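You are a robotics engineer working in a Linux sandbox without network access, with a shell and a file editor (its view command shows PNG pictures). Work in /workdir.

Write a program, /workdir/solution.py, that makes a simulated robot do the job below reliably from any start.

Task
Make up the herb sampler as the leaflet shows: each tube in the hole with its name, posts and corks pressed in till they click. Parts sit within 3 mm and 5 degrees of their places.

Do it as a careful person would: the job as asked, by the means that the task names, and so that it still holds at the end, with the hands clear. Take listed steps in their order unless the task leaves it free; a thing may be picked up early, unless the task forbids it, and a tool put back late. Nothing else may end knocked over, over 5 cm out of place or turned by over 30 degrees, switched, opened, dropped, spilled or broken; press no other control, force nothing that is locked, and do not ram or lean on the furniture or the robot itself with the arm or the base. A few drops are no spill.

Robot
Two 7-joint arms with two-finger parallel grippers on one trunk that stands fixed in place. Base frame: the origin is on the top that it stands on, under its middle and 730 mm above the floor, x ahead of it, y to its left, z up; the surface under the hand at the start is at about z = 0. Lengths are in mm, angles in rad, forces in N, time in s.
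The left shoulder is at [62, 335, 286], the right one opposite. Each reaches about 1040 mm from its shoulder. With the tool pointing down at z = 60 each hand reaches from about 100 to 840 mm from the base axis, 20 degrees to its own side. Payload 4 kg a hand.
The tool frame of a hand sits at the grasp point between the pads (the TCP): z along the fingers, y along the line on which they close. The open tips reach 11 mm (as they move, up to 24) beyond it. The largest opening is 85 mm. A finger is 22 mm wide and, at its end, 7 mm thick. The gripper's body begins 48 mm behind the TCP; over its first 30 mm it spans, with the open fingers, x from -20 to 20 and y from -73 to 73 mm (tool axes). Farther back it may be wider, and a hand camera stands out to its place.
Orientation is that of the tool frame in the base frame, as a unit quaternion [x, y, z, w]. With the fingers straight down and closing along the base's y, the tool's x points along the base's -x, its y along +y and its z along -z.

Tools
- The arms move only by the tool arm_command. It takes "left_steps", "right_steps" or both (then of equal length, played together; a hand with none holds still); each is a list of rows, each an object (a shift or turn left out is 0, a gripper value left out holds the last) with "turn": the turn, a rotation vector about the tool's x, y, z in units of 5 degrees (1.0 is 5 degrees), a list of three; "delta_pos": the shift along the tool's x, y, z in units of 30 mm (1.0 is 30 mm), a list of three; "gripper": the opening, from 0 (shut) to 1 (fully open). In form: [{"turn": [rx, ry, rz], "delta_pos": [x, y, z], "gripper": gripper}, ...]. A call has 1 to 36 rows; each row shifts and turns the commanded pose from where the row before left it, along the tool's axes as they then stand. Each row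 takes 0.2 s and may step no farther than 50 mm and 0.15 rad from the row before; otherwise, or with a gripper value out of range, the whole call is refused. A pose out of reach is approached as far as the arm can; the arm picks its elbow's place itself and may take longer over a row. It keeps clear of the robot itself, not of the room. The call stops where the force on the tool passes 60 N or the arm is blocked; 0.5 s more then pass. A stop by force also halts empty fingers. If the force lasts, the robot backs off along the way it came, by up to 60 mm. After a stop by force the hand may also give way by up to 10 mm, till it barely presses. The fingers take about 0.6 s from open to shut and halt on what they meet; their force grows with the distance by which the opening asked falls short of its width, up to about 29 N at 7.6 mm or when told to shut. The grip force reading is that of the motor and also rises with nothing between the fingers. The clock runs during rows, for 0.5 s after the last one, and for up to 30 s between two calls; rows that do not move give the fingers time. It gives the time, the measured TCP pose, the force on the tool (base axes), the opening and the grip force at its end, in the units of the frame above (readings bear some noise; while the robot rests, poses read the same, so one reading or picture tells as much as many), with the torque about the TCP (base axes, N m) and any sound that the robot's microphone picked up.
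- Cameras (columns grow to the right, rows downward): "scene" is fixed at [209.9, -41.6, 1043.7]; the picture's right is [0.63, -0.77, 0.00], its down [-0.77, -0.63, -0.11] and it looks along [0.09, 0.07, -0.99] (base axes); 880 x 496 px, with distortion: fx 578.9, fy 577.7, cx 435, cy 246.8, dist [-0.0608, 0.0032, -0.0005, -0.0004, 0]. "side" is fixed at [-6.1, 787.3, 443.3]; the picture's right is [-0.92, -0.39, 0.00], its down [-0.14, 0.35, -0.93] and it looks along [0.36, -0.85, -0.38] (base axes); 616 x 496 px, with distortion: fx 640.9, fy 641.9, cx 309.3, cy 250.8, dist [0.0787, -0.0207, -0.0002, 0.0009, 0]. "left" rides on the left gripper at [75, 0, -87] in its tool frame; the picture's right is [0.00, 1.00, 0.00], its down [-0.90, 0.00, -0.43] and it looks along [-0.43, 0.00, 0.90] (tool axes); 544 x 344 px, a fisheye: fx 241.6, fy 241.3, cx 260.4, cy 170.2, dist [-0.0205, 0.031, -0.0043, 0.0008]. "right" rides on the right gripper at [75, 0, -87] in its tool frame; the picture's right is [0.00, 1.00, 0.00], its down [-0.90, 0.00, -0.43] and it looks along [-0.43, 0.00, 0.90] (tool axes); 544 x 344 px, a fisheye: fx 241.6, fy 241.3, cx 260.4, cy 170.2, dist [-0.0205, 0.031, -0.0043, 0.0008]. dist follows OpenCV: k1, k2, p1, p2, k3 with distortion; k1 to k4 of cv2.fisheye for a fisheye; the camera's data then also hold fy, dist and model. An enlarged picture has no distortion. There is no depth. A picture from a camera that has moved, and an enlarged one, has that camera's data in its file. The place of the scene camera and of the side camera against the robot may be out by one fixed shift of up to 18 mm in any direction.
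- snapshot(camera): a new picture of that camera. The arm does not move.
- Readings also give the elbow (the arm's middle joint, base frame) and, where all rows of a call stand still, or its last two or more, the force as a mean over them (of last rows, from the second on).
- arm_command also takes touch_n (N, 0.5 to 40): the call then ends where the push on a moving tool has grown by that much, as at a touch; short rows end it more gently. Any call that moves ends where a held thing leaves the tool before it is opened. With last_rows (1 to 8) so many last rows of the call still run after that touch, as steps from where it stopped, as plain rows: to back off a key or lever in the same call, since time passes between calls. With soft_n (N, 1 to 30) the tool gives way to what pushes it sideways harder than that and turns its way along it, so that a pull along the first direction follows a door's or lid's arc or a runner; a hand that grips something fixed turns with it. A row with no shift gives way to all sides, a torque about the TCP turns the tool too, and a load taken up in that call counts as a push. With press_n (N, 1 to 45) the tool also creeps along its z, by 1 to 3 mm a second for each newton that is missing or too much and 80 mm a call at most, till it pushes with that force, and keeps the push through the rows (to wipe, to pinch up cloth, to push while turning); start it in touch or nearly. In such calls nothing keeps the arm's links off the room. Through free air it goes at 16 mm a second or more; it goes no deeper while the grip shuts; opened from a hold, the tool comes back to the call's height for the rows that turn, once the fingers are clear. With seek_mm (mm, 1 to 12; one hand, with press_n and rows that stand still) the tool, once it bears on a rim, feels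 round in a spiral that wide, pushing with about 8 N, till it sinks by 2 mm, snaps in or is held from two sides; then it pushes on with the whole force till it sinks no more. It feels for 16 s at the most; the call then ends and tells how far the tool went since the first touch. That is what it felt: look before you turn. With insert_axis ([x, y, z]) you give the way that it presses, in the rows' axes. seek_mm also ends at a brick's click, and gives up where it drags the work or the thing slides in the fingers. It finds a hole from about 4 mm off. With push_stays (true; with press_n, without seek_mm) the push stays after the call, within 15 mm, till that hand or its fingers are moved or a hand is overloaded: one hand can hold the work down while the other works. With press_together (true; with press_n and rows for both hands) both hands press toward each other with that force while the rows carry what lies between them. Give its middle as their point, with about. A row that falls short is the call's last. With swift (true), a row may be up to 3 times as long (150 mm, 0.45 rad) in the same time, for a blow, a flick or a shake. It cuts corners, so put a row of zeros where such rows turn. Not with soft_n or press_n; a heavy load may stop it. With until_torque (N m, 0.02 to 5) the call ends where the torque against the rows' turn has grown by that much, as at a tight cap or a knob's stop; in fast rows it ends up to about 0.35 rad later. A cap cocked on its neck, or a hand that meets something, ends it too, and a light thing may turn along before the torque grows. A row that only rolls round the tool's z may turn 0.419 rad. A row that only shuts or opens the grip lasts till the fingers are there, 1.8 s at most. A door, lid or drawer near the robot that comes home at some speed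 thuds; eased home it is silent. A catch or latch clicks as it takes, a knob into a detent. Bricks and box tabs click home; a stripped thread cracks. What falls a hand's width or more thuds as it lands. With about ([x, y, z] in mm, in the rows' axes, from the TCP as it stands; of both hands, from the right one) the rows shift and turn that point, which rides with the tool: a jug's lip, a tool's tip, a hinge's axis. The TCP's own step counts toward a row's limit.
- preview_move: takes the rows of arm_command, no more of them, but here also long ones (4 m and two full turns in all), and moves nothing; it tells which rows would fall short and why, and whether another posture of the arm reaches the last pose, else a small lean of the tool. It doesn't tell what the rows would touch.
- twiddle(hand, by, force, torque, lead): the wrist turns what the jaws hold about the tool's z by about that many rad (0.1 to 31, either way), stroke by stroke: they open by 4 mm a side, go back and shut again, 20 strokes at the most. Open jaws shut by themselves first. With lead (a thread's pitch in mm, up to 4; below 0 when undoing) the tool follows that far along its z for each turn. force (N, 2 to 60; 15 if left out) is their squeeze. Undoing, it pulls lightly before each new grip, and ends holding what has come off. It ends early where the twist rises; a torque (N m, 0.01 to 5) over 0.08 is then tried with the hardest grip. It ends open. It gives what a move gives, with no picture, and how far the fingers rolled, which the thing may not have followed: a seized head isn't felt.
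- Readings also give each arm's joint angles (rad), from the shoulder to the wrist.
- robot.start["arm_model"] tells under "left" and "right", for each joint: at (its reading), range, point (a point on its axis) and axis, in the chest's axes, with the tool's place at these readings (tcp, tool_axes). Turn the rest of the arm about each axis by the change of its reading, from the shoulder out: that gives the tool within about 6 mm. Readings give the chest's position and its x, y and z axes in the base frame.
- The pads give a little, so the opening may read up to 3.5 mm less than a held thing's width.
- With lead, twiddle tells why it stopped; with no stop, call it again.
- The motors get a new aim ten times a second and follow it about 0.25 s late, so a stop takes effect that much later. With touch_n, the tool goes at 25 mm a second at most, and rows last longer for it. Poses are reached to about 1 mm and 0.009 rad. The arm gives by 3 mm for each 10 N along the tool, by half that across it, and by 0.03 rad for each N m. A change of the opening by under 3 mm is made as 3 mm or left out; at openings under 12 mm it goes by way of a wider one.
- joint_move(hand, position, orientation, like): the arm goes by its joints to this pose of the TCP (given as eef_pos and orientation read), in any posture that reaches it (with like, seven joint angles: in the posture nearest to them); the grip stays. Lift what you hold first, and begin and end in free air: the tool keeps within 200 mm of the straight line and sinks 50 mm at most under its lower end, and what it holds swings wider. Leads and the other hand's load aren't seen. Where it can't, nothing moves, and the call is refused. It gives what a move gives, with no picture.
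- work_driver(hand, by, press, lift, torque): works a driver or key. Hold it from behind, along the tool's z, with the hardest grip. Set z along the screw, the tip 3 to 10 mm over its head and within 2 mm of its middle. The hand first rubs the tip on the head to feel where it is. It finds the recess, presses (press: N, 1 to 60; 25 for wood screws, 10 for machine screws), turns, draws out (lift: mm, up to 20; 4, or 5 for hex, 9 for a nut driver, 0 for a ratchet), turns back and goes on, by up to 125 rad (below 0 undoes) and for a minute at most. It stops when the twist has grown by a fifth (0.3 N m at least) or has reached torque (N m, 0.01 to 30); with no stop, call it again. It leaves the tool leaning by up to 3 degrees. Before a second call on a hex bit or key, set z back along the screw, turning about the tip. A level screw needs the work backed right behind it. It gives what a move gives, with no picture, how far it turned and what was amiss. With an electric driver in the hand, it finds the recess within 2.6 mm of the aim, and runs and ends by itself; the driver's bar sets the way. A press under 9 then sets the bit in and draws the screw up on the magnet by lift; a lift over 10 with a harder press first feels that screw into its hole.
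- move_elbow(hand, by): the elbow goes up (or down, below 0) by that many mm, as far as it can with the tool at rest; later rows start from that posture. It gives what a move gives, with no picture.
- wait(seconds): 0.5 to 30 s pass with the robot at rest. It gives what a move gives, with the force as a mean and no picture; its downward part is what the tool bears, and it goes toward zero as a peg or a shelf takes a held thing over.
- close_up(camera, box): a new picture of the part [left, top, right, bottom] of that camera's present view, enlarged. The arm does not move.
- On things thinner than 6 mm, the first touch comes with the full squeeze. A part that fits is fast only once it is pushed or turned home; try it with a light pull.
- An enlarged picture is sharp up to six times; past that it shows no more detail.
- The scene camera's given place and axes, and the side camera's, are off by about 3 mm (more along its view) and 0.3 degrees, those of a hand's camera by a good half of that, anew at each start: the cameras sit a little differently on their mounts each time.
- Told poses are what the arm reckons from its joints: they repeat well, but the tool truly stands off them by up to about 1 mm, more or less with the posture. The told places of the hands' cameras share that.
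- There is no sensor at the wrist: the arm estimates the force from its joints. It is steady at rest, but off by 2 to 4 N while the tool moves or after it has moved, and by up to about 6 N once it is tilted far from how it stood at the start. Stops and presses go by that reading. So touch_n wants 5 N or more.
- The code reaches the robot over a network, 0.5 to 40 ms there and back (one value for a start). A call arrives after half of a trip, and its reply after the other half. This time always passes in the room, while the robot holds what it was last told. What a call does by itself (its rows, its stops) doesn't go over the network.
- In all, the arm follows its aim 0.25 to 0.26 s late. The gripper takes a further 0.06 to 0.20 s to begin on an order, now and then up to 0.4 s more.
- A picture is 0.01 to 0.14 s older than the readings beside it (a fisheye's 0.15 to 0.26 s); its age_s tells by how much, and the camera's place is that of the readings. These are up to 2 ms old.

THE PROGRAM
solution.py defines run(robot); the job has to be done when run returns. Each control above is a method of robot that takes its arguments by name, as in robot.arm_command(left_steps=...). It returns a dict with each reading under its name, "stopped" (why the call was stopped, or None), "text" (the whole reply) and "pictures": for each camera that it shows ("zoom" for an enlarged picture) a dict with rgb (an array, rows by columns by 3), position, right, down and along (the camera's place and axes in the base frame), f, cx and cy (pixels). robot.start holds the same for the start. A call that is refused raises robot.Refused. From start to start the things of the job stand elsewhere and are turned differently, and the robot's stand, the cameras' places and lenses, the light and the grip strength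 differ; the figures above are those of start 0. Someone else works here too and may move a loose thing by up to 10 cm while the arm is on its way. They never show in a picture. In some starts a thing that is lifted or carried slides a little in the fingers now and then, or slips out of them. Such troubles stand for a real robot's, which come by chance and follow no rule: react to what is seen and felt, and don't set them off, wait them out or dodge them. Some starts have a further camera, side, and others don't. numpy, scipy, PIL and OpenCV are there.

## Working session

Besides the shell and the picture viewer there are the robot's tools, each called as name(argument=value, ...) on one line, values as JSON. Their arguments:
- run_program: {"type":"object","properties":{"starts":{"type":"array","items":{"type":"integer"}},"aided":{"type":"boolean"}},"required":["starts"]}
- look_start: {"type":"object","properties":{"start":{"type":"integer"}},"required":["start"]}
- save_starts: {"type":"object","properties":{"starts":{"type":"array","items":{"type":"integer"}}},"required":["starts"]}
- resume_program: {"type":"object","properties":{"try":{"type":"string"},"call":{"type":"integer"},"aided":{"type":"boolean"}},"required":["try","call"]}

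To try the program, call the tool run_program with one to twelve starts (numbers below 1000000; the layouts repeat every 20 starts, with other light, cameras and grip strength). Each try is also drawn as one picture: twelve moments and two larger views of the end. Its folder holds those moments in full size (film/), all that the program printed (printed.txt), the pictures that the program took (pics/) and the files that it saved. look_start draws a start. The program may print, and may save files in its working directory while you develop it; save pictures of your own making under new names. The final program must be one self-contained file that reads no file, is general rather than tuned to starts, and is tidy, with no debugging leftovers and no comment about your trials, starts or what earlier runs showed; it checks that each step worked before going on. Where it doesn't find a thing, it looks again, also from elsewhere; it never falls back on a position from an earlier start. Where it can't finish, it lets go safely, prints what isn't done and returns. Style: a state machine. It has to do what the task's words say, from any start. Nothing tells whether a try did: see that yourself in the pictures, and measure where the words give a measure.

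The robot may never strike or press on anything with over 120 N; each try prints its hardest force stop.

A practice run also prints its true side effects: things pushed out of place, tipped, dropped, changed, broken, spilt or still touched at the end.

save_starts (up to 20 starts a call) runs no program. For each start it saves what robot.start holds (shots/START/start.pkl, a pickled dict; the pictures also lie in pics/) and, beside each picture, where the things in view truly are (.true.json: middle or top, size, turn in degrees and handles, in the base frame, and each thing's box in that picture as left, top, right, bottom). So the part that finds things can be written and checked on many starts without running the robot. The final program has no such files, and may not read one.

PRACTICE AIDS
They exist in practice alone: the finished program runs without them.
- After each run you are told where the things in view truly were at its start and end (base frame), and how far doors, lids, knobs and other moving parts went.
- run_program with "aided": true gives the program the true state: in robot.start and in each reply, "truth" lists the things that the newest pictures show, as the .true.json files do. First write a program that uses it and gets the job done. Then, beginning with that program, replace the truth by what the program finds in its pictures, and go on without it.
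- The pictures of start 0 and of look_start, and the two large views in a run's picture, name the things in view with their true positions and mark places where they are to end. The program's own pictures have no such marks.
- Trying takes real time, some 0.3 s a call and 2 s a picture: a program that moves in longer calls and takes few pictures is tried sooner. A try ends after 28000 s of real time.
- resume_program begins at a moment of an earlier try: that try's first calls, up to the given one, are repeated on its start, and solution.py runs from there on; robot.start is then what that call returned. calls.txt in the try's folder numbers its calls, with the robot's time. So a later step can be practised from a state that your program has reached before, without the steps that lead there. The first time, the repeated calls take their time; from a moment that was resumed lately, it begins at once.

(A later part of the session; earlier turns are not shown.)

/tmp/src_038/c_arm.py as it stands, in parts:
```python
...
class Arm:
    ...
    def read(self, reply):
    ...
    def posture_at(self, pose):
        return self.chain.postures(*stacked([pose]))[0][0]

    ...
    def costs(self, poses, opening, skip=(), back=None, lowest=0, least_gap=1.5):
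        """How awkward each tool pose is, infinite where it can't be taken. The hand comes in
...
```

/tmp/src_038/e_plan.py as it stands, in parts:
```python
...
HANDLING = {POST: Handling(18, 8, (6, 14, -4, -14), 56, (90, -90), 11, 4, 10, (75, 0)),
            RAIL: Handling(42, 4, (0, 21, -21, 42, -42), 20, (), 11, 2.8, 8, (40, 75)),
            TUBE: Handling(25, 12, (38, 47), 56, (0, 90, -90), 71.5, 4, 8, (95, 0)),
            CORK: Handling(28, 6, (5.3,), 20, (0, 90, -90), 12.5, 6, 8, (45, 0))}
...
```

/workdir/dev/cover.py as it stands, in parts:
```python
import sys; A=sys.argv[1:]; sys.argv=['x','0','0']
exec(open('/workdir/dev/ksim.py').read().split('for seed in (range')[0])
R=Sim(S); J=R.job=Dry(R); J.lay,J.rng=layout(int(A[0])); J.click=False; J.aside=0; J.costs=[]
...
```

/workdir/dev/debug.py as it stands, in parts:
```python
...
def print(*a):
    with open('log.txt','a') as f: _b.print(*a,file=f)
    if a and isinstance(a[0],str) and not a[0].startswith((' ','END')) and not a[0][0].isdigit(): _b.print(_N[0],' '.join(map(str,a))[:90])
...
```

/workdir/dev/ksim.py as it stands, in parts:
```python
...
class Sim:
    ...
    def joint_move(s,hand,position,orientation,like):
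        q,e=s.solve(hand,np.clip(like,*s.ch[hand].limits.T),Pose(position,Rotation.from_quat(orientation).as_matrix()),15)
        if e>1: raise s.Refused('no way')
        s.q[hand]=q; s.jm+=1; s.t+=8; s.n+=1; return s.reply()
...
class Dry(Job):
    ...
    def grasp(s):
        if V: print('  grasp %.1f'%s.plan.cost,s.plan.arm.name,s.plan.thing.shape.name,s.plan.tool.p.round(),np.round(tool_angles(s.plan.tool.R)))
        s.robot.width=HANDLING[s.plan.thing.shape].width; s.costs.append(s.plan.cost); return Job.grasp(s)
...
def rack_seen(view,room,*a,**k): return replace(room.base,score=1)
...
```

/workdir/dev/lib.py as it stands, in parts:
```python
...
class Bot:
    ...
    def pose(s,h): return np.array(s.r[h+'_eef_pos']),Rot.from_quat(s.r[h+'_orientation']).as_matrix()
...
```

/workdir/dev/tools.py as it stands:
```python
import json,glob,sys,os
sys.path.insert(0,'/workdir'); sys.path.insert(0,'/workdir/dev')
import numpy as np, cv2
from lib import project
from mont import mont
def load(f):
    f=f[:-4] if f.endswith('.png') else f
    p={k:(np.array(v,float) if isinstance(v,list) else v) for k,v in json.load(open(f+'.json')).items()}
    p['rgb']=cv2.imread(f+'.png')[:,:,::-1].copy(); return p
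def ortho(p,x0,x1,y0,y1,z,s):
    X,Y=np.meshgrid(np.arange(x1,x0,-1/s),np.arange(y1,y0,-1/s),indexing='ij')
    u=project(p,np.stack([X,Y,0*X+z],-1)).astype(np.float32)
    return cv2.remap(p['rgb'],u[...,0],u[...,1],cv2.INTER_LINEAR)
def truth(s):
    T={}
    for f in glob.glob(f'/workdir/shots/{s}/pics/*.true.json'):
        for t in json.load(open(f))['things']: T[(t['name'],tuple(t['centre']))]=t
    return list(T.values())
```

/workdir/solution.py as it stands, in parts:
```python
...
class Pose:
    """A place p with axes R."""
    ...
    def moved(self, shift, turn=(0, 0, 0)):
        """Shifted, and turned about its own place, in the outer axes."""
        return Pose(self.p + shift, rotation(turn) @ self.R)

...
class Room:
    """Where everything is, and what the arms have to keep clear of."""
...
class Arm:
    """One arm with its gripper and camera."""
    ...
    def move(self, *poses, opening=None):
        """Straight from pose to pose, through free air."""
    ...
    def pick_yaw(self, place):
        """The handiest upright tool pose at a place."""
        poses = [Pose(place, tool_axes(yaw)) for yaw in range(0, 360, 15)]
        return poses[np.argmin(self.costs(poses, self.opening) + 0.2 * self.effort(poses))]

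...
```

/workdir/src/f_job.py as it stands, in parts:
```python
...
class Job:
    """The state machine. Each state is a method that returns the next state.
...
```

```bash
cd /workdir; cat dev/ksim.py; cat dev/dv.py; ls dev
```

```text
# kinematic dry run of the planner: python3 dev/ksim.py first last [v]
import os; os.environ['OMP_NUM_THREADS']=os.environ['OPENBLAS_NUM_THREADS']='1'
exec(open('/workdir/dev/dv.py').read())
cv2.setNumThreads(1)
class Sim:
    class Refused(Exception): pass
    def __init__(s,S):
        s.start=S; s.ch={h:Chain(S['arm_model'][h],S['chest position']) for h in('left','right')}
        s.q={h:np.array(S[h+'_joint angles'],float) for h in s.ch}; s.w={h:85. for h in s.ch}; s.worst=(99,); s.job=None; s.n=0; s.jm=0; s.t=0
        s.start={**S,**s.reply()}
    def reply(s):
        r={'stopped':None,'text':''}
        for h,c in s.ch.items():
            P,A,T=c.forward(s.q[h]); r.update({h+'_eef_pos':T.p,h+'_orientation':Rotation.from_matrix(T.R).as_quat(),h+'_joint angles':s.q[h],h+'_elbow':P[3],h+'_gripper_width':s.w[h]})
        return r
    def solve(s,h,q,pose,n=4):
        c=s.ch[h]; lo,hi=c.limits.T+[[.05],[-.05]]
        for _ in range(n):
            P,A,T=c.forward(q); J=np.c_[np.cross(A,T.p-P),A*300].T; g=np.r_[pose.p-T.p,300*rotation_vector(pose.R@T.R.T)]
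            if norm(g)<.3: break
            d=J.T@np.linalg.solve(J@J.T+25*np.eye(6),g); out=(q+d<lo)|(q+d>hi)
            if out.any():
                d0=(np.clip(q+d,lo,hi)-q)*out; J2=J*~out; d=d0+J2.T@np.linalg.solve(J2@J2.T+25*np.eye(6),g-J@d0)
            q=np.clip(q+d*min(1,.4/max(abs(d).max(),1e-9)),lo,hi)
        return q,max(c.forward(q)[2].apart(pose)*np.array([1,2]))
    def note(s,h,q):
        room=s.job.room
        if room.board:
            arm=[a for a in room.arms if a.name==h][0]; P,A,T=s.ch[h].forward(q)
            b=s.ch[h].link_balls(P[3][None],*stacked([T])); b[...,3]=60
            g=min(room.fixed_clearance(b,arm)[0],room.clearance(b)[0])
            if g<s.worst[0]: s.worst=(round(g),h,T.p.round(),np.round(tool_angles(T.R)),P[3].round())
    def play(s,k,note):
        h='left' if 'left_steps' in k else 'right'; q=s.q[h]; pose=s.ch[h].forward(q)[2]; bad=False
        for r in k[h+'_steps']:
            if 'gripper' in r and note: s.w[h]=85*r['gripper']
            pose=pose@Pose(30*np.array(r.get('delta_pos',[0,0,0])),rotation(np.radians(5)*np.array(r.get('turn',[0,0,0.]))))
            q,e=s.solve(h,q,pose); bad|=e>3
            if note: s.note(h,q); s.t+=.2
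        return h,q,bad
    def arm_command(s,**k):
        h,q,bad=s.play(k,True); s.q[h]=q; s.n+=1; s.t+=.5; return s.reply()
    def preview_move(s,**k): return {'text':'would fall short' if s.play(k,False)[2] else ''}
    def wait(s,seconds): return s.reply()
    def move_elbow(s,hand,by):
        c,q=s.ch[hand],s.q[hand]; lo,hi=c.limits.T+[[.08],[-.08]]; pose=c.forward(q)[2]; z0=c.forward(q)[0][3][2]
        for _ in range(40):
            P,A,T=c.forward(q); n=np.linalg.svd(np.c_[np.cross(A,T.p-P),A*300].T)[2][-1]*.05
            z,q2=max(((c.forward(q+k*n)[0][3][2],q+k*n) for k in(1,-1)),key=lambda x:x[0])
            if z<P[3][2]+.3 or (q2<lo).any() and (q2-q)[q2<lo].min()<0 or (q2>hi).any() and (q2-q)[q2>hi].max()>0 or z>z0+by: break
            q=s.solve(hand,q2,pose)[0]; s.note(hand,q)
        s.q[hand]=q; s.t+=1; s.n+=1; return s.reply()
    def joint_move(s,hand,position,orientation,like):
        q,e=s.solve(hand,np.clip(like,*s.ch[hand].limits.T),Pose(position,Rotation.from_quat(orientation).as_matrix()),15)
        if e>1: raise s.Refused('no way')
        s.q[hand]=q; s.jm+=1; s.t+=8; s.n+=1; return s.reply()
def layout(seed):
    rng=np.random.default_rng(seed); T={}
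    for t in truth(seed%20): T[(t['name'],tuple(np.round(t['centre'],-1)))]=t
    things=[from_truth(t) for t in T.values()]
    room=Room(); room.board=[t for t in things if t.shape is BOARD][0]; room.base=[t for t in things if t.shape is BASE][0]
    room.things=[room.base]+[t for t in things if t.shape not in(BOARD,BASE)]+[Thing(shape,room.board.pose@Pose([*p,BOARD.top+shape.top])) for shape,ps in((CUP,CUP_PLACES),(RING,RING_PLACES)) for p in ps]
    for i,t in enumerate(room.all(TUBE)): t.herb=i
    for t in room.all(POST): t.top_known=False
    if seed>=20:
        for t in room.all(POST)+room.all(CORK):
            for _ in range(200):
                p=t.pose.p+np.r_[rng.uniform(-70,70,2),0]; pitch=90 if t.shape is POST else rng.choice([0,0,0,0,90,180])
                p[2]=t.shape.height(pitch)+10*(room.inside(p)>0); n=t.at(Pose(p,leaning(rng.uniform(0,360),pitch)))
                if room.clearance(n.balls()[None],[t])[0]>14 and abs(room.inside(p))>18 and p[0]>200: t.pose=n.pose; break
    return room,rng
class Dry(Job):
    def set_up(s):
        r=s.lay; s.park_both(); s.room.board,s.room.base,s.room.things=r.board,r.base,r.things
        for arm in s.room.arms:
            s.use(arm)
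            for yaw in (0, np.copysign(90, arm.rest[1]), 180): arm.travel(Pose(r.base.pose.p + [30, 0, 160], tool_axes(yaw)), FULL_OPENING)
        return s.choose
    def survey(s): s.park_both(); return s.choose
    def name_tubes(s): pass
    def recognise(s,v,t): return replace(t,score=1)
    def measure_load(s): pass
    def aim(s): return s.placing.target
    def check_seat(s,*a): pass
    def set_down(s): s.aside+=1; return Job.set_down(s)
    def heard_click(s): c,s.click=s.click,False; return c
    def press(s): s.click=s.part.top_known or s.rng.random()<.5; return Job.press(s)
    def grasp(s):
        if V: print('  grasp %.1f'%s.plan.cost,s.plan.arm.name,s.plan.thing.shape.name,s.plan.tool.p.round(),np.round(tool_angles(s.plan.tool.R)))
        s.robot.width=HANDLING[s.plan.thing.shape].width; s.costs.append(s.plan.cost); return Job.grasp(s)
Arm.look=lambda s,*a:None
def _push(s,goal,force): s.feel(goal,force,4); return 0
Arm.push=_push
def _grip(s,o): s.command([{'gripper':(o or s.robot.width)/85}]) if o or True else 0
Arm.grip=_grip
def rack_seen(view,room,*a,**k): return replace(room.base,score=1)
_ic,_gl,_cf,_fo=Arm.is_clear,Arm.glide,Arm.can_follow,Arm.follow
WHY=[]
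def is_clear(self,across,goal,opening):
    r=_ic(self,across,goal,opening)
    if V and not r:
        up, down = plumb_line(self.pose, across[0]), plumb_line(across[-1], goal)
        places, axes = stacked(up + across + down); joints, elbows = self.chain.postures(places, axes); room=self.chain.leeway(joints)
        roll=np.unwrap(np.r_[self.joints[6], joints[:, 6]]); lean=joints[:, 1] * self.chain.signs[1]
        L=self.chain.link_balls(elbows, places,axes); H=carried(hand_balls(opening), places, axes)
        w='room' if room[len(up):].min()<.03 else 'roll' if abs(roll[1+len(up):]).max()>3 else 'lean' if lean.min() < min(lean[len(up)], lean[-1], 0) - 0.25 else 'Lth' if self.room.clearance(L).min()<0 else 'Lfix' if self.room.fixed_clearance(L,self).min()<0 else 'Hth' if self.room.clearance(H).min()<0 else 'Hfix' if self.room.fixed_clearance(H,self).min()<0 else '14'
        WHY.append('%d%s'%(across[0].p[2],w))
    return r
def can_follow(s,p): r=_cf(s,p); WHY.append('%dCF%d'%(p[0].p[2],r)); return r
def follow(s,*a): r=_fo(s,*a); WHY.append('F%d'%r); return r
def glide(s,g,o):
    WHY.clear(); p=s.pose; q=s.joints; r=_gl(s,g,o)
    if V and not r: print('   glide',s.name,p.p.round(),np.round(tool_angles(p.R)),q.round(1),'->',g.p.round(),np.round(tool_angles(g.R)),s.chain.postures(*stacked([g]))[0][0].round(1),' '.join(WHY))
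    return r
Arm.is_clear,Arm.glide,Arm.can_follow,Arm.follow=is_clear,glide,can_follow,follow
V=len(sys.argv)>3; MOST_TROUBLES=8; MOST_ROUNDS=70
S=pickle.load(open('/workdir/shots/1/start.pkl','rb'))
for seed in (range(int(sys.argv[1]),int(sys.argv[2])) if __name__=='__main__' else ()):
    R=Sim(S); J=R.job=Dry(R); J.lay,J.rng=layout(seed); J.click=False; J.aside=0; J.costs=[]; t0=time.time()
    J.run(); print('==',seed,'troubles',J.troubles,'aside',J.aside,'jm',R.jm,'t %.0f'%R.t,'cpu %.0f'%(time.time()-t0),'maxcost %.0f'%max(J.costs+[0]),'worst',*R.worst,flush=True)
import sys,glob,time,json,os,pickle
sys.path.insert(0,'/workdir'); sys.path.insert(0,'/workdir/dev')
from tools import load,truth,mont
for f in sorted(glob.glob('/workdir/src/[a-z]_*.py')): exec(compile(open(f).read(),f,'exec'))
np.set_printoptions(precision=2,suppress=True,linewidth=200)
def overlay(view,things,s=1,crop=None,step=1.5,blockers=NO_BALLS,col=(255,0,0),im=None):
    if im is None: im=cv2.resize(view.rgb[:,:,::-1],None,fx=s,fy=s,interpolation=cv2.INTER_CUBIC)
    for t in things:
        P,T,w=t.outline(view.pose.p,step); ok=view.shows(P,blockers)
        for u,ww in zip((view.project(P[ok])+.5)*s-.5,w[ok]): cv2.circle(im,(int(u[0]*16),int(u[1]*16)),12,col if ww>.6 else (0,160,0),-1,cv2.LINE_AA,4)
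    if crop:
        u=view.project(things[0].pose.p)*s; r=crop/view.pixel(things[0].pose.p)*s
        im=cv2.getRectSubPix(im,(int(2*r),int(2*r)),(float(u[0]),float(u[1])))
    return im
def desc(t):
    a=t.pose.axis; return '%s %s tilt %.1f az %.1f sc %.2f'%(t.shape.name,t.pose.p,np.degrees(np.arccos(np.clip(a[2],-1,1))),azimuth(a if isinstance(t.shape,Turned) else t.pose.R[:,0]),t.score)
def from_truth(t):
    n=t['name']; c=np.array(t['centre'],float); yaw=t['yaw']
    if 'board' in n: return Thing(BOARD,Pose([*c[:2],5],leaning(90)))
    if 'base' in n: return Thing(BASE,Pose(c,leaning(yaw)))
    if 'rail' in n: return Thing(RAIL,Pose(c,leaning(yaw)))
    if 'leaflet' in n: return Thing(LEAFLET,Pose(c-26*heading(yaw+90),leaning(yaw+90,-62)@leaning(90)))
    if 'tube' in n: return Thing(TUBE,Pose([*c[:2],67.5]))
    if 'post' in n: return Thing(POST,Pose(c,leaning(yaw+90,90)))
    if 'cork' in n: return Thing(CORK,Pose(c,leaning(yaw-90,t['tilt'])))
def data(d):
    D=pickle.load(open(f'/workdir/runs/{d}/data.pkl','rb')); D['things']=[from_truth(t) for t in D['truth']]; return D
def hview(l,err=Pose()):
    T=Pose(*l['tool']); b=carried(hand_balls(l['opening']),*stacked([T]))[0]
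    return View(l['picture'],T@err@T.inverse(),b[norm(b[:,:3]-l['picture']['position'])>45])
I3=np.eye(3)
def calib(D,hand,n=3):
    base=[t for t in D['things'] if t.shape is BASE][0]; T=[];S=[]
    for l in [l for l in D['looks'] if l['tag']=='cal' and l['hand']==hand][:n]:
        v=hview(l); t=fit([v],base,freedoms(4*I3,.3*I3),8); T.append(Pose(*l['tool'])); S.append(t.pose)
    return mount_error(T,S)
def resid(v,t,reach=1.0,step=.7):
    P,T,w=t.outline(v.pose.p,step); ok=v.shows(P); P,T,w=P[ok],T[ok],w[ok]; px=v.pixel(t.pose.p)
    n,o,s=v.edges_near(P,T,reach/px); k=np.argmax(s*np.exp(-(o*px/reach)**2),1); i=np.arange(len(P))
    J=np.stack([((v.project(P+.01*a)-v.project(P))*n).sum(1)*100 for a in t.pose.R.T],1)
    return t.pose.local(P),J,o[i,k],s[i,k]
class FakeRobot:
    def __init__(s,D): s.D=D; s.start={}
    def snapshot(s,camera): return {'pictures':{'scene':s.D['scene']}}
    def close_up(s,camera,box):
        H,W=s.D['scene']['rgb'].shape[:2]
        k=(int((box[0]+box[2])/2//(W/4)),int((box[1]+box[3])/2//(H/4)))
        return {'pictures':{'zoom':s.D['tiles'].get(k) or next(iter(s.D['tiles'].values()))}}
def sdata(d):
    D=pickle.load(open(f'/workdir/runs/{d}/data.pkl','rb')); names=[t['name'] for t in D['truth']]
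    D['truth']+= [t for t in D['truth0'] if t['name'] not in names]
    D['things']=[from_truth(t) for t in D['truth']]; return D
RUNS=sorted(os.path.basename(p) for p in glob.glob('/workdir/runs/017_*'))
arms.py
build.sh
collect.py
collect2.py
cover.py
debug.py
dv.py
e1.py
e2.py
ed.py
final_041.py
inject.py
kin.py
ks.sh
ksim.py
last.sh
lib.py
loads.py
meas.py
model.py
pokes.py
rp.py
setup.py
t1.py
t10.py
t11.py
t12.py
t13.py
t14.py
t15.py
t16.py
t17.py
t18.py
t2.py
t3.py
t4.py
t5.py
t6.py
t7.py
t8.py
t9.py
tools.py
vv.sh
```

```bash
cd /workdir/runs/037_start312; awk '/^[0-9]+ t/{n=$1} n>=125 && n<=300' log.txt | grep -v -E "^    (tube|rail|cork|fix|feel|load|rack) |^       F" | cut -c1-130 | head -60; awk '$1>=146 && $1<=182 {printf "%s %s %s | %s %s %s | e %s %s %s | j %s %s %s %s %s %s %s\n",$1,$2,$3,$4,$5,$6,$11,$12,$13,$14,$15,$16,$17,$18,$19,$20}' arms.txt; python - <<'E'
import pickle;S=pickle.load(open('/workdir/shots/1/start.pkl','rb'));print(S['arm_model']['left']['range'])
E
```

```text
143 t191 c35 GRASP
152 t200 c35 CARRY
    placing 2.1 seat 0 [286.8  53.7  74.6] (-195,-45)
      refused joint_move it found no way there; nothing moved
      refused joint_move it found no way there; nothing moved
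      refused joint_move it found no way there; nothing moved
carry: the left arm did not get to [287.  54. 150.]
161 t204 c35 RECOVER
161 t204 c35 SURVEY
      refused joint_move it found no way there; nothing moved
      refused joint_move it found no way there; nothing moved
      refused joint_move it found no way there; nothing moved
182 t212 c55 CALIBRATE
182 t212 c55 CHOOSE
182 t212 c55 CARRY
    placing 2.8 seat 0 [280.2  41.6  74.6] (-240,-45)
       left hand out of reach, approached as far as the arm can: row 1 (row 1: joint 1 at its end
       left hand out of reach, approached as far as the arm can: row 1 (row 1: joint 1 at its end
       left hand out of reach, approached as far as the arm can: row 1 (row 1: joint 1 at its end
       left hand out of reach, approached as far as the arm can: row 1 (row 1: joint 1 at its end
       left hand out of reach, approached as far as the arm can: row 1 (row 1: joint 1 at its end
       left hand out of reach, approached as far as the arm can: row 1 (row 1: joint 1 at its end
       left hand out of reach, approached as far as the arm can: row 1 (row 1: joint 1 at its end
       left hand out of reach, approached as far as the arm can: row 1 (row 1: joint 1 at its end
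       left hand out of reach, approached as far as the arm can: row 1 (row 1: joint 1 at its end
       left hand out of reach, approached as far as the arm can: row 1 (row 1: joint 1 at its end
       left hand out of reach, approached as far as the arm can: row 1 (row 1: joint 1 at its end
       left hand out of reach, approached as far as the arm can: row 1 (row 1: joint 1 at its end
       left hand out of reach, approached as far as the arm can: row 1 (row 1: joint 1 at its end
      refused joint_move it found no way there; nothing moved
      refused joint_move it found no way there; nothing moved
      refused joint_move it found no way there; nothing moved
carry: the left arm did not get to [280.  42. 150.]
214 t256 c55 RECOVER
214 t256 c55 SURVEY
      refused joint_move it found no way there; nothing moved
      refused joint_move it found no way there; nothing moved
      refused joint_move it found no way there; nothing moved
236 t265 c74 CALIBRATE
236 t265 c74 CHOOSE
236 t265 c74 CARRY
    placing 4.1 seat 0 [258.4  44.4  74.6] (45,-45)
247 t300 c74 INSERT
255 t309 c74 CHOOSE
255 t309 c74 PRESS
263 t319 c74 CHOOSE
    plan 25.4 right [282.2  50.3  68.8] (-210,-38) open 32 post [269.6  57.6  56.1] tilt 180.0 az -90 sc 0.66 herb None
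263 t319 c76 APPROACH
    seen post [269.8  56.5  55.9] tilt 180.0 az -90 sc 0.57 moved [ 0.2 -1.1 -0.3] 
    plan 25.2 right [282.5  49.2  68.5] (-210,-38) open 32 post [269.8  56.5  55.9] tilt 180.0 az -90 sc 0.66 herb None
271 t332 c79 GRASP
279 t341 c79 CARRY
    placing 9.7 seat None [500.  266.5  23.4] (-90,52)
288 t353 c79 SET_DOWN
292 t358 c79 CHOOSE
    plan 3.7 left [500.  298.1  25.6] (90,52) open 32 post [500.  279.4   9. ] tilt 90.0 az 90 sc 0.61 herb None
292 t358 c80 APPROACH
    seen post [494.5 279.7   8.7] tilt 90.0 az 90 sc 0.76 moved [-5.6  0.3 -0.3] 
    plan 3.3 left [494.5 298.5  25.3] (90,52) open 32 post [494.5 279.7   8.7] tilt 90.0 az 90 sc 0.61 herb None
146 arm_command 1 | 500.1 219.3 69.8 | e 349.1 460.9 562.9 | j 2.66 -0.855 2.868 1.855 -0.766 0.855 2.475
147 move_elbow 0 | 500.9 219.8 69.4 | e 351.7 450.1 564.8 | j 2.697 -0.848 2.922 1.852 -0.803 0.883 2.505
148 arm_command 1 | 501.0 219.6 69.5 | e 351.1 453.0 565.0 | j 2.684 -0.85 2.899 1.848 -0.778 0.871 2.475
149 arm_command 1 | 499.7 199.3 48.9 | e 360.0 472.0 545.1 | j 2.646 -0.913 2.777 1.874 -0.74 0.74 2.45
150 arm_command 8 | 501.3 178.4 26.6 | e 370.9 502.0 511.9 | j 2.587 -1.011 2.611 1.878 -0.6 0.59 2.327
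151 arm_command 1 | 501.3 178.5 26.5 | e 370.9 502.0 511.9 | j 2.587 -1.011 2.611 1.878 -0.6 0.59 2.327
152 arm_command 1 | 501.4 179.2 71.4 | e 346.1 493.3 548.0 | j 2.571 -0.908 2.585 1.887 -0.576 0.661 2.241
157 arm_command 6 | 501.8 178.4 329.6 | e 211.0 426.9 667.0 | j 2.478 -0.449 2.463 1.62 -0.539 1.239 1.801
159 arm_command 6 | 501.9 179.1 330.4 | e 243.0 356.0 664.1 | j 2.915 -0.464 2.307 1.335 0.342 1.487 0.986
162 arm_command 1 | 502.1 179.4 329.7 | e 243.0 356.0 664.1 | j 2.911 -0.463 2.307 1.339 0.339 1.482 0.99
164 arm_command 1 | 502.4 179.2 330.5 | e 246.7 358.9 661.8 | j 2.904 -0.476 2.279 1.326 0.358 1.501 0.974
168 move_elbow 0 | 502.4 179.2 330.6 | e 230.2 331.0 671.0 | j 3.037 -0.424 2.531 1.323 0.241 1.475 1.079
169 arm_command 8 | 380.2 458.7 329.2 | e 92.9 349.9 705.1 | j 2.15 -0.091 2.546 1.709 0.049 1.358 0.908
170 arm_command 1 | 379.0 460.6 301.2 | e 96.9 357.0 703.9 | j 2.133 -0.112 2.525 1.785 0.066 1.267 0.901
[[-3.05433, 3.05433], [-2.19911, 2.19911], [-3.05433, 3.05433], [0.03491, 2.53073], [-3.05433, 3.05433], [-2.04204, 2.04204], [-3.05433, 3.05433]]
```

```bash
cd /workdir/runs/044_start565; awk '/^[0-9]+ t/{n=$1} n>=262 && n<=345' log.txt | grep -v -E "^    (tube|cork|fix) " | cut -c1-130 | head -40; cd ../037_start312;  awk '$1>=110 && $1<=146 {printf "%s %s %s | %s %s %s | e %s %s %s | j %s %s %s %s %s %s %s\n",$1,$2,$3,$4,$5,$6,$11,$12,$13,$14,$15,$16,$17,$18,$19,$20}' arms.txt; awk '/^[0-9]+ t/{n=$1} n>=100 && n<=143' log.txt | grep -v -E "^    (tube|rail|cork|fix|feel|load|rack) |^       F" | cut -c1-130 | head -30
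```

```text
262 t311 c27 CHOOSE
262 t311 c27 PRESS
       heard: snap
       F [-0.7, -0.9, 0.9]
    feel 24N from [-0.51  0.44 21.16] to [ 0.29 -0.56 13.86] TOUCH
269 t320 c27 CHOOSE
269 t320 c27 INSPECT
274 t329 c27 CHOOSE
    plan 0.9 left [402.6  80.2  34.3] (-263,0) open 56 rail [402.6  80.2  16.1] tilt 0.0 az -83 sc 0.95 herb None
274 t329 c27 APPROACH
    seen rail [402.4  79.2  16.2] tilt 0.0 az -83 sc 0.96 moved [-0.2 -1.   0.1] 
    plan 0.6 left [402.4  79.2  34.4] (-263,0) open 56 rail [402.4  79.2  16.2] tilt 0.0 az -83 sc 0.95 herb None
280 t335 c27 GRASP
       F [-0.9, 0.4, 2.6]
    feel 10N from [-0.41 -0.08 32.26] to [-0.11  0.02  7.16] TOUCH
grasp: the fingers met something on the way to the rail
285 t340 c27 RECOVER
287 t342 c27 SURVEY
    rail [373.3  -8.1  16.1] tilt 0.0 az -83 sc 0.93 
305 t347 c33 CALIBRATE
305 t347 c33 CHOOSE
    plan 0.8 right [373.3  -8.1  34.4] (-83,0) open 56 rail [373.3  -8.1  16.1] tilt 0.0 az -83 sc 0.93 herb None
305 t347 c33 APPROACH
    seen rail [372.4  -8.5  15.8] tilt 0.0 az -83 sc 0.96 moved [-0.9 -0.4 -0.3] 
    plan 0.5 right [372.4  -8.5  34.1] (-83,0) open 56 rail [372.4  -8.5  15.8] tilt 0.0 az -83 sc 0.93 herb None
310 t360 c33 GRASP
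       F [1.1, -1.4, -0.3]
    feel 10N from [ 0.04  0.08 32.04] to [-0.06 -0.22 -1.26] 
316 t367 c33 CARRY
    placing 0.3 seat 0 [269.8  41.6 103. ] (-91,0)
    load w42.0 [-0.16 -0.02  0.97] [-0.  -0.1 -0. ] sc 0.71 
321 t370 c33 INSERT
    rack [-0.94 -0.41  0.  ] 0.06 deg sc 0.81
       F [0.2, -0.8, -0.1]
    feel 8N from [ 0.07 -0.48 19.96] to [ 0.37 -0.18  6.46] TOUCH
329 t379 c33 CHOOSE
329 t379 c33 INSPECT
    seat 0 rail ('0.89', True, None, array([0., 0., 0.]))
336 t385 c33 CHOOSE
    plan 0.5 left [333.5 239.7 117. ] (-210,-15) open 39 tube [330.8 241.3  67.5] tilt 0.0 az 0 sc 0.59 herb 0
110 arm_command 14 | 377.8 458.7 300.9 | e 125.0 293.0 700.0 | j 0.639 0.164 1.203 1.801 -0.161 1.283 -0.707
111 arm_command 1 | 377.7 458.7 300.9 | e 125.0 293.0 700.0 | j 0.639 0.164 1.203 1.801 -0.161 1.283 -0.707
112 wait 0 | 377.7 458.7 300.9 | e 125.0 293.0 700.0 | j 0.639 0.164 1.203 1.801 -0.161 1.283 -0.707
114 arm_command 1 | 377.7 458.7 300.9 | e 125.0 293.0 700.0 | j 0.639 0.164 1.203 1.801 -0.161 1.283 -0.707
115 arm_command 8 | 377.7 458.7 300.9 | e 125.0 293.0 700.0 | j 0.639 0.164 1.203 1.801 -0.161 1.283 -0.707
116 arm_command 1 | 377.7 458.7 300.9 | e 125.0 293.0 700.0 | j 0.639 0.164 1.203 1.801 -0.161 1.283 -0.707
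117 arm_command 2 | 377.8 458.7 300.9 | e 125.0 293.0 700.0 | j 0.639 0.164 1.203 1.801 -0.161 1.283 -0.707
119 move_elbow 0 | 377.7 458.7 300.9 | e 125.0 293.0 700.0 | j 0.639 0.164 1.203 1.801 -0.161 1.283 -0.707
120 arm_command 6 | 377.8 458.7 300.9 | e 125.0 293.0 700.0 | j 0.639 0.164 1.203 1.801 -0.161 1.283 -0.707
121 arm_command 15 | 377.7 458.7 300.9 | e 125.0 293.0 700.0 | j 0.639 0.164 1.203 1.801 -0.161 1.283 -0.707
122 arm_command 1 | 377.7 458.7 300.9 | e 125.0 293.0 700.0 | j 0.639 0.164 1.203 1.801 -0.161 1.283 -0.707
124 move_elbow 0 | 377.7 458.7 300.9 | e 125.0 293.0 700.0 | j 0.639 0.164 1.203 1.801 -0.161 1.283 -0.707
125 arm_command 13 | 447.9 324.0 300.6 | e 34.0 419.0 696.0 | j 1.19 -0.234 1.129 2.065 0.124 0.75 0.22
126 move_elbow 0 | 447.2 324.9 300.6 | e 32.0 394.0 700.9 | j 1.031 -0.178 1.033 2.066 0.009 0.747 0.339
127 arm_command 3 | 463.3 290.6 301.4 | e 54.9 434.0 694.0 | j 1.421 -0.264 1.426 2.051 -0.152 0.723 0.848
128 move_elbow 0 | 463.3 291.1 301.2 | e 54.9 399.1 701.0 | j 1.347 -0.18 1.438 2.053 -0.311 0.75 1.009
129 arm_command 1 | 468.0 281.3 301.2 | e 69.9 426.0 696.0 | j 1.548 -0.246 1.62 2.025 -0.309 0.773 1.121
130 move_elbow 0 | 468.1 281.6 301.4 | e 71.9 402.1 700.9 | j 1.559 -0.185 1.689 2.023 -0.408 0.805 1.222
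131 arm_command 1 | 474.0 272.0 300.3 | e 87.1 446.1 690.1 | j 1.689 -0.3 1.751 1.997 -0.332 0.796 1.262
132 move_elbow 0 | 473.9 271.6 300.5 | e 90.1 400.1 700.2 | j 1.794 -0.192 1.967 1.997 -0.506 0.86 1.442
133 arm_command 1 | 478.4 260.8 301.2 | e 109.0 441.1 689.0 | j 1.868 -0.304 1.963 1.944 -0.426 0.881 1.464
134 move_elbow 0 | 478.4 261.2 301.2 | e 113.0 404.1 697.0 | j 2.023 -0.227 2.211 1.941 -0.552 0.944 1.592
135 arm_command 1 | 484.3 250.0 301.2 | e 134.2 432.3 688.0 | j 2.079 -0.314 2.213 1.887 -0.511 0.981 1.648
136 move_elbow 0 | 484.4 250.3 301.1 | e 137.1 417.0 690.8 | j 2.154 -0.286 2.327 1.885 -0.56 1.007 1.696
137 arm_command 2 | 495.4 230.0 301.0 | e 188.0 462.9 664.0 | j 2.25 -0.463 2.307 1.737 -0.461 1.121 1.772
138 move_elbow 0 | 495.4 229.9 300.9 | e 193.0 419.0 675.9 | j 2.442 -0.394 2.613 1.733 -0.599 1.196 1.902
139 arm_command 1 | 500.5 219.7 300.9 | e 217.9 441.0 659.8 | j 2.442 -0.485 2.534 1.648 -0.532 1.251 1.92
140 move_elbow 0 | 500.4 219.3 300.9 | e 220.9 422.2 663.9 | j 2.529 -0.461 2.67 1.644 -0.592 1.288 1.974
141 arm_command 6 | 500.0 218.2 69.3 | e 336.0 519.0 542.0 | j 2.491 -0.923 2.588 1.854 -0.503 0.731 2.243
142 wait 0 | 500.2 218.4 69.9 | e 334.7 518.0 543.0 | j 2.492 -0.92 2.59 1.855 -0.503 0.73 2.241
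145 move_elbow 0 | 500.4 218.4 69.9 | e 350.9 453.9 564.0 | j 2.683 -0.852 2.892 1.848 -0.773 0.871 2.477
146 arm_command 1 | 500.1 219.3 69.8 | e 349.1 460.9 562.9 | j 2.66 -0.855 2.868 1.855 -0.766 0.855 2.475
101 t137 c33 GRASP
108 t146 c33 CARRY
    placing 6.9 seat None [500.3 156.9  28.9] (90,-30)
113 t153 c33 SET_DOWN
117 t158 c33 CHOOSE
    plan 3.2 left [500.3 176.8  26.9] (90,45) open 32 post [500.3 159.4   9. ] tilt 90.0 az 90 sc 0.69 herb None
117 t158 c34 APPROACH
    seen post [500.9 159.9   8.5] tilt 90.0 az 90 sc 0.76 moved [ 0.6  0.6 -0.5] 
    plan 3.5 left [500.9 177.4  26.4] (-270,45) open 32 post [500.9 159.9   8.5] tilt 90.0 az 90 sc 0.69 herb None
143 t191 c35 GRASP
```

```bash
cd /workdir; cat dev/ks.sh; nproc; python - <<'E'
import re
p='/workdir/dev/ksim.py'; s=open(p).read()
s=s.replace("s.robot.width=HANDLING[s.plan.thing.shape].width; s.costs.append(s.plan.cost); return Job.grasp(s)",
"s.robot.width=HANDLING[s.plan.thing.shape].width; s.costs.append(s.plan.cost); a=s.plan.arm; s.mir+=abs(a.posture_at(a.pose)-a.joints).max()>1.8; return Job.grasp(s)")
s=s.replace("J.aside=0;","J.aside=0; J.mir=0;").replace("'aside',J.aside,","'mir',J.mir,'aside',J.aside,")
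s=s.replace("def rack_seen(view,room,*a,**k): return replace(room.base,score=1)","def rack_seen(view,room,*a,**k): return replace(room.base,score=1)\nfind_rack=rack_seen")
open(p,'w').write(s)
E
time (for a in 0 10 20 30; do python dev/ksim.py $a $((a+10)) > /tmp/k$a.txt 2>&1 & done; wait); cat /tmp/k{0,10,20,30}.txt | cut -c1-100
```

```text
#!/bin/bash
cd /workdir; m=$(( ($1+$2)/2 )); python3 -u dev/ksim.py $1 $m > /tmp/k0.txt 2>&1 & python3 -u dev/ksim.py $m $2 > /tmp/k1.txt 2>&1; wait; cat /tmp/k0.txt /tmp/k1.txt | grep -v "Not done: [15] of [15] \(rail\|tube\|cork\)" | cut -c1-110 | uniq
2
Still running in the background as job /tmp/bash_jobs.1000/cc3b4ab8b3c0 (pid 11332).
```

```bash
cd /workdir; cat dev/cover.py
```

```text
import sys; A=sys.argv[1:]; sys.argv=['x','0','0']
exec(open('/workdir/dev/ksim.py').read().split('for seed in (range')[0])
R=Sim(S); J=R.job=Dry(R); J.lay,J.rng=layout(int(A[0])); J.click=False; J.aside=0; J.costs=[]
J.set_up(); J.park_both(); room=J.room
room.things=[t for t in room.things if t.shape not in (POST,CORK)]
shape={'post':POST,'cork':CORK}[A[1]]; pitch=float(A[2])
if len(A)>3: TILTS=eval(A[3])
print(desc(room.board))
ys=np.arange(-480,-150,30)+room.board.pose.p[1]
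print('    ',' '.join('%4d'%y for y in ys))
for x in np.arange(-190,221,30)+room.board.pose.p[0]:
    row=[]
    for y in ys:
        bad=0
        for az in range(0,180 if shape is POST else 360,15 if shape is POST else 30):
            p=np.array([x,y,0.]); p[2]=shape.height(pitch)+10*(room.inside(p)>0)
            t=Thing(shape,Pose(p,leaning(az,pitch)))
            bad+=not any(J.planner.ends(g.load,t) for a in room.arms[::-1] for g in J.planner.grasps(a,t))
        row.append(bad)
    print('%4d'%x,' '.join('%4s'%(b or '.') for b in row),flush=True)
```

```bash
cat /tmp/bash_jobs.1000/cc3b4ab8b3c0/stdout | tail -n +4 | cut -c1-75; cat /tmp/bash_jobs.1000/cc3b4ab8b3c0/stderr
```

```text
== 0 troubles 0 mir 0 aside 3 jm 1 t 473 cpu 52 maxcost 21 worst 40 left [3
== 1 troubles 0 mir 0 aside 3 jm 2 t 535 cpu 66 maxcost 23 worst 1 left [ 3
== 2 troubles 0 mir 0 aside 5 jm 1 t 506 cpu 61 maxcost 21 worst 40 left [3
== 3 troubles 0 mir 0 aside 2 jm 1 t 420 cpu 45 maxcost 18 worst 38 left [4
== 4 troubles 0 mir 0 aside 2 jm 1 t 500 cpu 60 maxcost 21 worst 40 left [3
== 5 troubles 0 mir 0 aside 6 jm 1 t 570 cpu 83 maxcost 23 worst 40 left [3
== 6 troubles 0 mir 0 aside 3 jm 1 t 480 cpu 52 maxcost 21 worst 34 left [3
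== 7 troubles 0 mir 0 aside 3 jm 1 t 505 cpu 64 maxcost 21 worst 34 left [2
== 8 troubles 0 mir 0 aside 4 jm 2 t 599 cpu 65 maxcost 28 worst 40 left [3
== 9 troubles 0 mir 0 aside 3 jm 1 t 490 cpu 42 maxcost 22 worst 40 left [3
== 10 troubles 0 mir 0 aside 3 jm 1 t 487 cpu 52 maxcost 21 worst 29 left [
== 11 troubles 0 mir 0 aside 3 jm 1 t 458 cpu 41 maxcost 25 worst 40 left [
== 12 troubles 0 mir 0 aside 3 jm 1 t 487 cpu 53 maxcost 23 worst 33 right 
== 13 troubles 0 mir 0 aside 5 jm 1 t 554 cpu 76 maxcost 27 worst 33 left [
== 14 troubles 0 mir 0 aside 1 jm 1 t 414 cpu 45 maxcost 21 worst 40 left [
== 15 troubles 0 mir 0 aside 2 jm 1 t 498 cpu 63 maxcost 21 worst 33 left [
== 16 troubles 0 mir 0 aside 5 jm 1 t 549 cpu 67 maxcost 24 worst 34 right 
== 17 troubles 0 mir 0 aside 2 jm 1 t 485 cpu 52 maxcost 21 worst 23 right 
== 18 troubles 0 mir 0 aside 1 jm 1 t 426 cpu 49 maxcost 20 worst 40 left [
== 19 troubles 0 mir 0 aside 2 jm 1 t 468 cpu 43 maxcost 21 worst 35 right 
== 20 troubles 0 mir 0 aside 7 jm 1 t 630 cpu 83 maxcost 22 worst 40 left [
== 21 troubles 0 mir 0 aside 2 jm 1 t 441 cpu 50 maxcost 25 worst 40 left [
== 22 troubles 0 mir 0 aside 3 jm 1 t 484 cpu 55 maxcost 21 worst 34 right 
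== 23 troubles 0 mir 0 aside 3 jm 1 t 508 cpu 61 maxcost 21 worst 35 left [
== 24 troubles 0 mir 0 aside 4 jm 1 t 489 cpu 62 maxcost 23 worst 32 right 
== 25 troubles 0 mir 0 aside 5 jm 1 t 487 cpu 64 maxcost 22 worst 30 right 
== 26 troubles 0 mir 0 aside 7 jm 1 t 629 cpu 84 maxcost 25 worst 33 right 
== 27 troubles 0 mir 0 aside 5 jm 1 t 541 cpu 77 maxcost 22 worst 32 right 
== 28 troubles 0 mir 0 aside 4 jm 2 t 532 cpu 50 maxcost 24 worst 26 right 
== 29 troubles 0 mir 0 aside 7 jm 2 t 578 cpu 35 maxcost 22 worst 16 left [
== 30 troubles 0 mir 0 aside 8 jm 1 t 648 cpu 93 maxcost 23 worst 36 right 
== 31 troubles 0 mir 0 aside 7 jm 1 t 621 cpu 82 maxcost 24 worst 40 left [
== 32 troubles 0 mir 0 aside 5 jm 1 t 488 cpu 60 maxcost 24 worst 40 left [
== 33 troubles 0 mir 0 aside 7 jm 1 t 623 cpu 91 maxcost 25 worst 33 left [
== 34 troubles 0 mir 0 aside 6 jm 1 t 595 cpu 83 maxcost 21 worst 40 left [
== 35 troubles 0 mir 0 aside 4 jm 1 t 487 cpu 69 maxcost 23 worst 40 left [
== 36 troubles 0 mir 0 aside 1 jm 1 t 448 cpu 44 maxcost 22 worst 40 left [
== 37 troubles 0 mir 0 aside 4 jm 1 t 470 cpu 41 maxcost 28 worst 31 right 
== 38 troubles 0 mir 0 aside 6 jm 1 t 583 cpu 44 maxcost 21 worst 36 left [
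== 39 troubles 0 mir 0 aside 4 jm 2 t 549 cpu 36 maxcost 22 worst 39 right 

real	10m43.862s
user	20m49.517s
sys	0m9.595s
```

```bash
cd /workdir; cat > dev/mir.py <<'E'
import sys,glob,numpy as np
for f in sorted(sum((glob.glob(f'/workdir/runs/{r}_*/arms.txt') for r in sys.argv[1:]),[])):
    R=[l.split() for l in open(f)]; out=[]
    for h,o in(('L',3),('R',20)):
        A=np.array([[float(x) for x in r[o:o+17]] for r in R]); m=abs(A[:,12])>1.9
        for i in np.flatnonzero(m[1:]&~m[:-1])+1:
            j=i+np.argmin(np.r_[m[i:],False]); k=i
            while k>0 and abs(A[k,12])>0.8 and i-k<14: k-=1
            out.append(f"{h} {R[i][0]}-{R[min(j,len(R)-1)][0]}({R[min(j,len(R)-1)][1][:5]}) from {A[k,:3].round()} j {A[k,10:13].round(1)} to {A[i,:3].round()} j {A[i,10:13].round(1)}")
    print(f.split('/')[-2],len(out)); [print('   ',o) for o in out]
E
python dev/mir.py 036 037 042 044 | cut -c1-140
```

```text
036_start300 1
    R 115-149(arm_c) from [ 384. -337.  302.] j [ 0.7 -0.2  0.7] to [ 385. -191.  301.] j [ 2.5 -0.3  2.5]
036_start301 0
036_start302 0
036_start303 0
036_start304 0
036_start305 0
036_start306 0
036_start307 0
036_start309 0
036_start310 0
037_start311 0
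037_start312 2
    L 132-186(arm_c) from [378. 459. 301.] j [0.6 0.2 1.2] to [474. 272. 300.] j [ 1.8 -0.2  2. ]
    L 223-239(arm_c) from [283.  43. 262.] j [ 3.1 -0.6  1.6] to [380. 460. 329.] j [ 2.  -0.1  2.4]
037_start313 0
037_start314 0
037_start315 0
037_start316 0
037_start317 0
037_start318 0
037_start325 0
037_start329 0
042_start67 0
042_start68 0
044_start521 0
044_start565 0
044_start612 0
044_start633 0
```

```bash
cd /workdir; grep -n joint_move runs/041_start412/calls.txt runs/043_start612/calls.txt | head; sed -n 166,172p runs/037_start312/calls.txt; cat src/[a-z]_*.py > solution.py; cat >> solution.py <<'E'

def run(robot):
    np.set_printoptions(precision=2,suppress=True)
    S=robot.start; print(list(S.get('pictures',{})), 'arm_model' in S)
    import pickle
    if 'left' not in S.get('pictures',{}): S.setdefault('pictures',{})['left']=None
    room=Room(); arm=Arm(robot,'left',room); room.arms=[arm]
    def jm(goal,like,tag):
        try:
            r=robot.joint_move(hand='left',position=goal.p.tolist(),like=list(map(float,like)),orientation=Rotation.from_matrix(goal.R).as_quat().tolist()); arm.read(r); print(tag,'ok',arm.joints,arm.pose.p); return True
        except robot.Refused as e: print(tag,'refused',str(e)[:80])
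    print(arm.joints,arm.pose.p,arm.posture_at(arm.pose))
    m=arm.joints.copy(); p0=arm.pose
    jm(p0,arm.posture_at(p0),'same')
    print('now',arm.joints)
    for k in range(3):
        if abs(arm.posture_at(arm.pose)-arm.joints).max()>1:
            like=arm.joints+np.clip(arm.posture_at(arm.pose)-arm.joints,-1.2,1.2); jm(p0,like,'part')
    jm(p0,m,'back')
    g=Pose([502,179,330],p0.R); arm.move(g); print(arm.joints,arm.posture_at(g))
    jm(g,arm.posture_at(g),'far same'); g=arm.pick_yaw(arm.rest); jm(g,arm.posture_at(g),'rest')
E
```

```text
runs/041_start412/calls.txt:5:5 12.1 s joint_move
runs/041_start412/calls.txt:83:83 98.1 s joint_move
runs/041_start412/calls.txt:390:390 440.8 s joint_move
runs/043_start612/calls.txt:167:167 195.4 s joint_move
runs/043_start612/calls.txt:192:192 226.0 s joint_move
166 211.8 s close_up
167 211.9 s close_up
168 211.9 s close_up
169 212.0 s close_up
170 212.1 s close_up
171 212.2 s close_up
172 212.2 s close_up
```

resume_program(try="037_start312", call=163)

```text
start 312: the program ran to its end; ended at 214 s after 8 calls; force stops 0; side effects: sampler post1 is still touched; picture: runs/045_start312/film.png
truly, at the start (base frame, mm): rack rail middle [390.0, -60.0, 16.0], turned -90.0 degrees; mint tube middle [330.0, 140.0, 68.0], turned -120.0 degrees; camomile tube middle [260.0, 260.0, 68.0], turned -105.0 degrees; hibiscus tube middle [330.0, 200.0, 68.0], turned -90.0 degrees; lavender tube middle [260.0, 200.0, 68.0], turned -75.0 degrees; marigold tube middle [260.0, 140.0, 68.0], turned -60.0 degrees; rack post middle [372.0, -224.0, 19.0], turned -171.0 degrees; rack post middle [250.0, -350.0, 19.0], turned 159.0 degrees; cork stopper middle [500.0, -395.0, 13.0], turned -89.0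 degrees; cork stopper middle [277.0, -225.0, 23.0], turned -165.0 degrees; cork stopper middle [392.0, -415.0, 23.0], turned 10.0 degrees; cork stopper middle [320.0, -260.0, 23.0], turned -90.0 degrees; cork stopper middle [335.0, -347.0, 23.0], turned 94.0 degrees; herb sampler leaflet middle [602.0, -119.0, 133.0], turned -92.0 degrees; sampler board middle [330.0, -60.0, 19.0], turned -90.0 degrees; rack base middle [270.0, -60.0, 21.0], turned -90.0 degrees
truly, at the end (base frame, mm): rack rail middle [390.0, -60.0, 16.0], turned -90.0 degrees; mint tube middle [330.0, 140.0, 68.0], turned -120.0 degrees; camomile tube middle [260.0, 260.0, 68.0], turned -105.0 degrees; hibiscus tube middle [330.0, 200.0, 68.0], turned -90.0 degrees; lavender tube middle [260.0, 200.0, 68.0], turned -75.0 degrees; marigold tube middle [260.0, 140.0, 68.0], turned -60.0 degrees; rack post middle [271.0, -178.0, 56.0], turned -41.0 degrees; rack post middle [504.0, 179.0, 304.0], turned -46.0 degrees; cork stopper middle [500.0, -395.0, 13.0], turned -89.0 degrees; cork stopper middle [277.0, -225.0, 23.0], turned -165.0 degrees; cork stopper middle [392.0, -415.0, 23.0], turned 10.0 degrees; cork stopper middle [320.0, -260.0, 23.0], turned -90.0 degrees; cork stopper middle [335.0, -347.0, 23.0], turned 94.0 degrees; herb sampler leaflet middle [602.0, -119.0, 133.0], turned -92.0 degrees; sampler board middle [330.0, -60.0, 19.0], turned -90.0 degrees
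[] True
[ 2.13 -0.09  2.53  1.71  0.06  1.36  0.9 ] [379.6 459.7 329.1] [-0.38  0.09  0.    1.69  0.    1.36  0.9 ]
same refused it found no way there; nothing moved
now [ 2.13 -0.09  2.53  1.71  0.06  1.36  0.9 ]
part refused it found no way there; nothing moved
part refused it found no way there; nothing moved
part refused it found no way there; nothing moved
back ok [ 2.13 -0.09  2.53  1.71  0.05  1.36  0.91] [379.2 459.7 329.3]
[ 2.88 -0.49  2.23  1.33  0.38  1.5  -0.1 ] [ 0.33  0.38 -0.    1.31 -0.    1.45  0.19]
far same refused it found no way there; nothing moved
rest refused it found no way there; nothing moved
```

```bash
cd /workdir; python dev/mir.py 033 034 035 038 039 | grep -v " 0$" | cut -c1-140; cat src/[a-z]_*.py > solution.py; cat >> solution.py <<'E'

def run(robot):
    np.set_printoptions(precision=2,suppress=True)
    S=robot.start; S.setdefault('pictures',{})['left']=None
    room=Room(); arm=Arm(robot,'left',room); room.arms=[arm]
    def jm(goal,like,tag):
        try:
            k={} if like is None else dict(like=list(map(float,like)))
            r=robot.joint_move(hand='left',position=goal.p.tolist(),orientation=Rotation.from_matrix(goal.R).as_quat().tolist(),**k); arm.read(r); print(tag,'ok',arm.joints,arm.pose.p.round()); return True
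        except robot.Refused as e: print(tag,'refused',str(e)[:80])
    m=arm.joints.copy(); p0=arm.pose
    for d in (0.3,0.6,1.0):
        if jm(p0,m-[d,0,d,0,0,0,0],f'same sign {d}'): jm(p0,m,'  back')
    for shift in ([0,0,-60],[60,0,0],[-20,0,0],[0,-100,0],[100,100,0],[0,0,100],[100,0,100]):
        g=p0.moved(shift)
        if jm(g,arm.posture_at(g),f'shift {shift}'): jm(p0,m,'  back')
    g=Pose([300,100,330],p0.R)
    jm(g,None,'no like')
E
```

```text
035_start59 1
    R 120-136(arm_c) from [ 342. -191.  300.] j [ 1.  -0.3  0.5] to [310.  32. 300.] j [ 2.7 -0.2  2.1]
039_start60 1
    R 126-164(arm_c) from [ 384. -340.  302.] j [ 0.6 -0.2  0.7] to [ 388. -246.  301.] j [ 1.8 -0.2  2. ]
```

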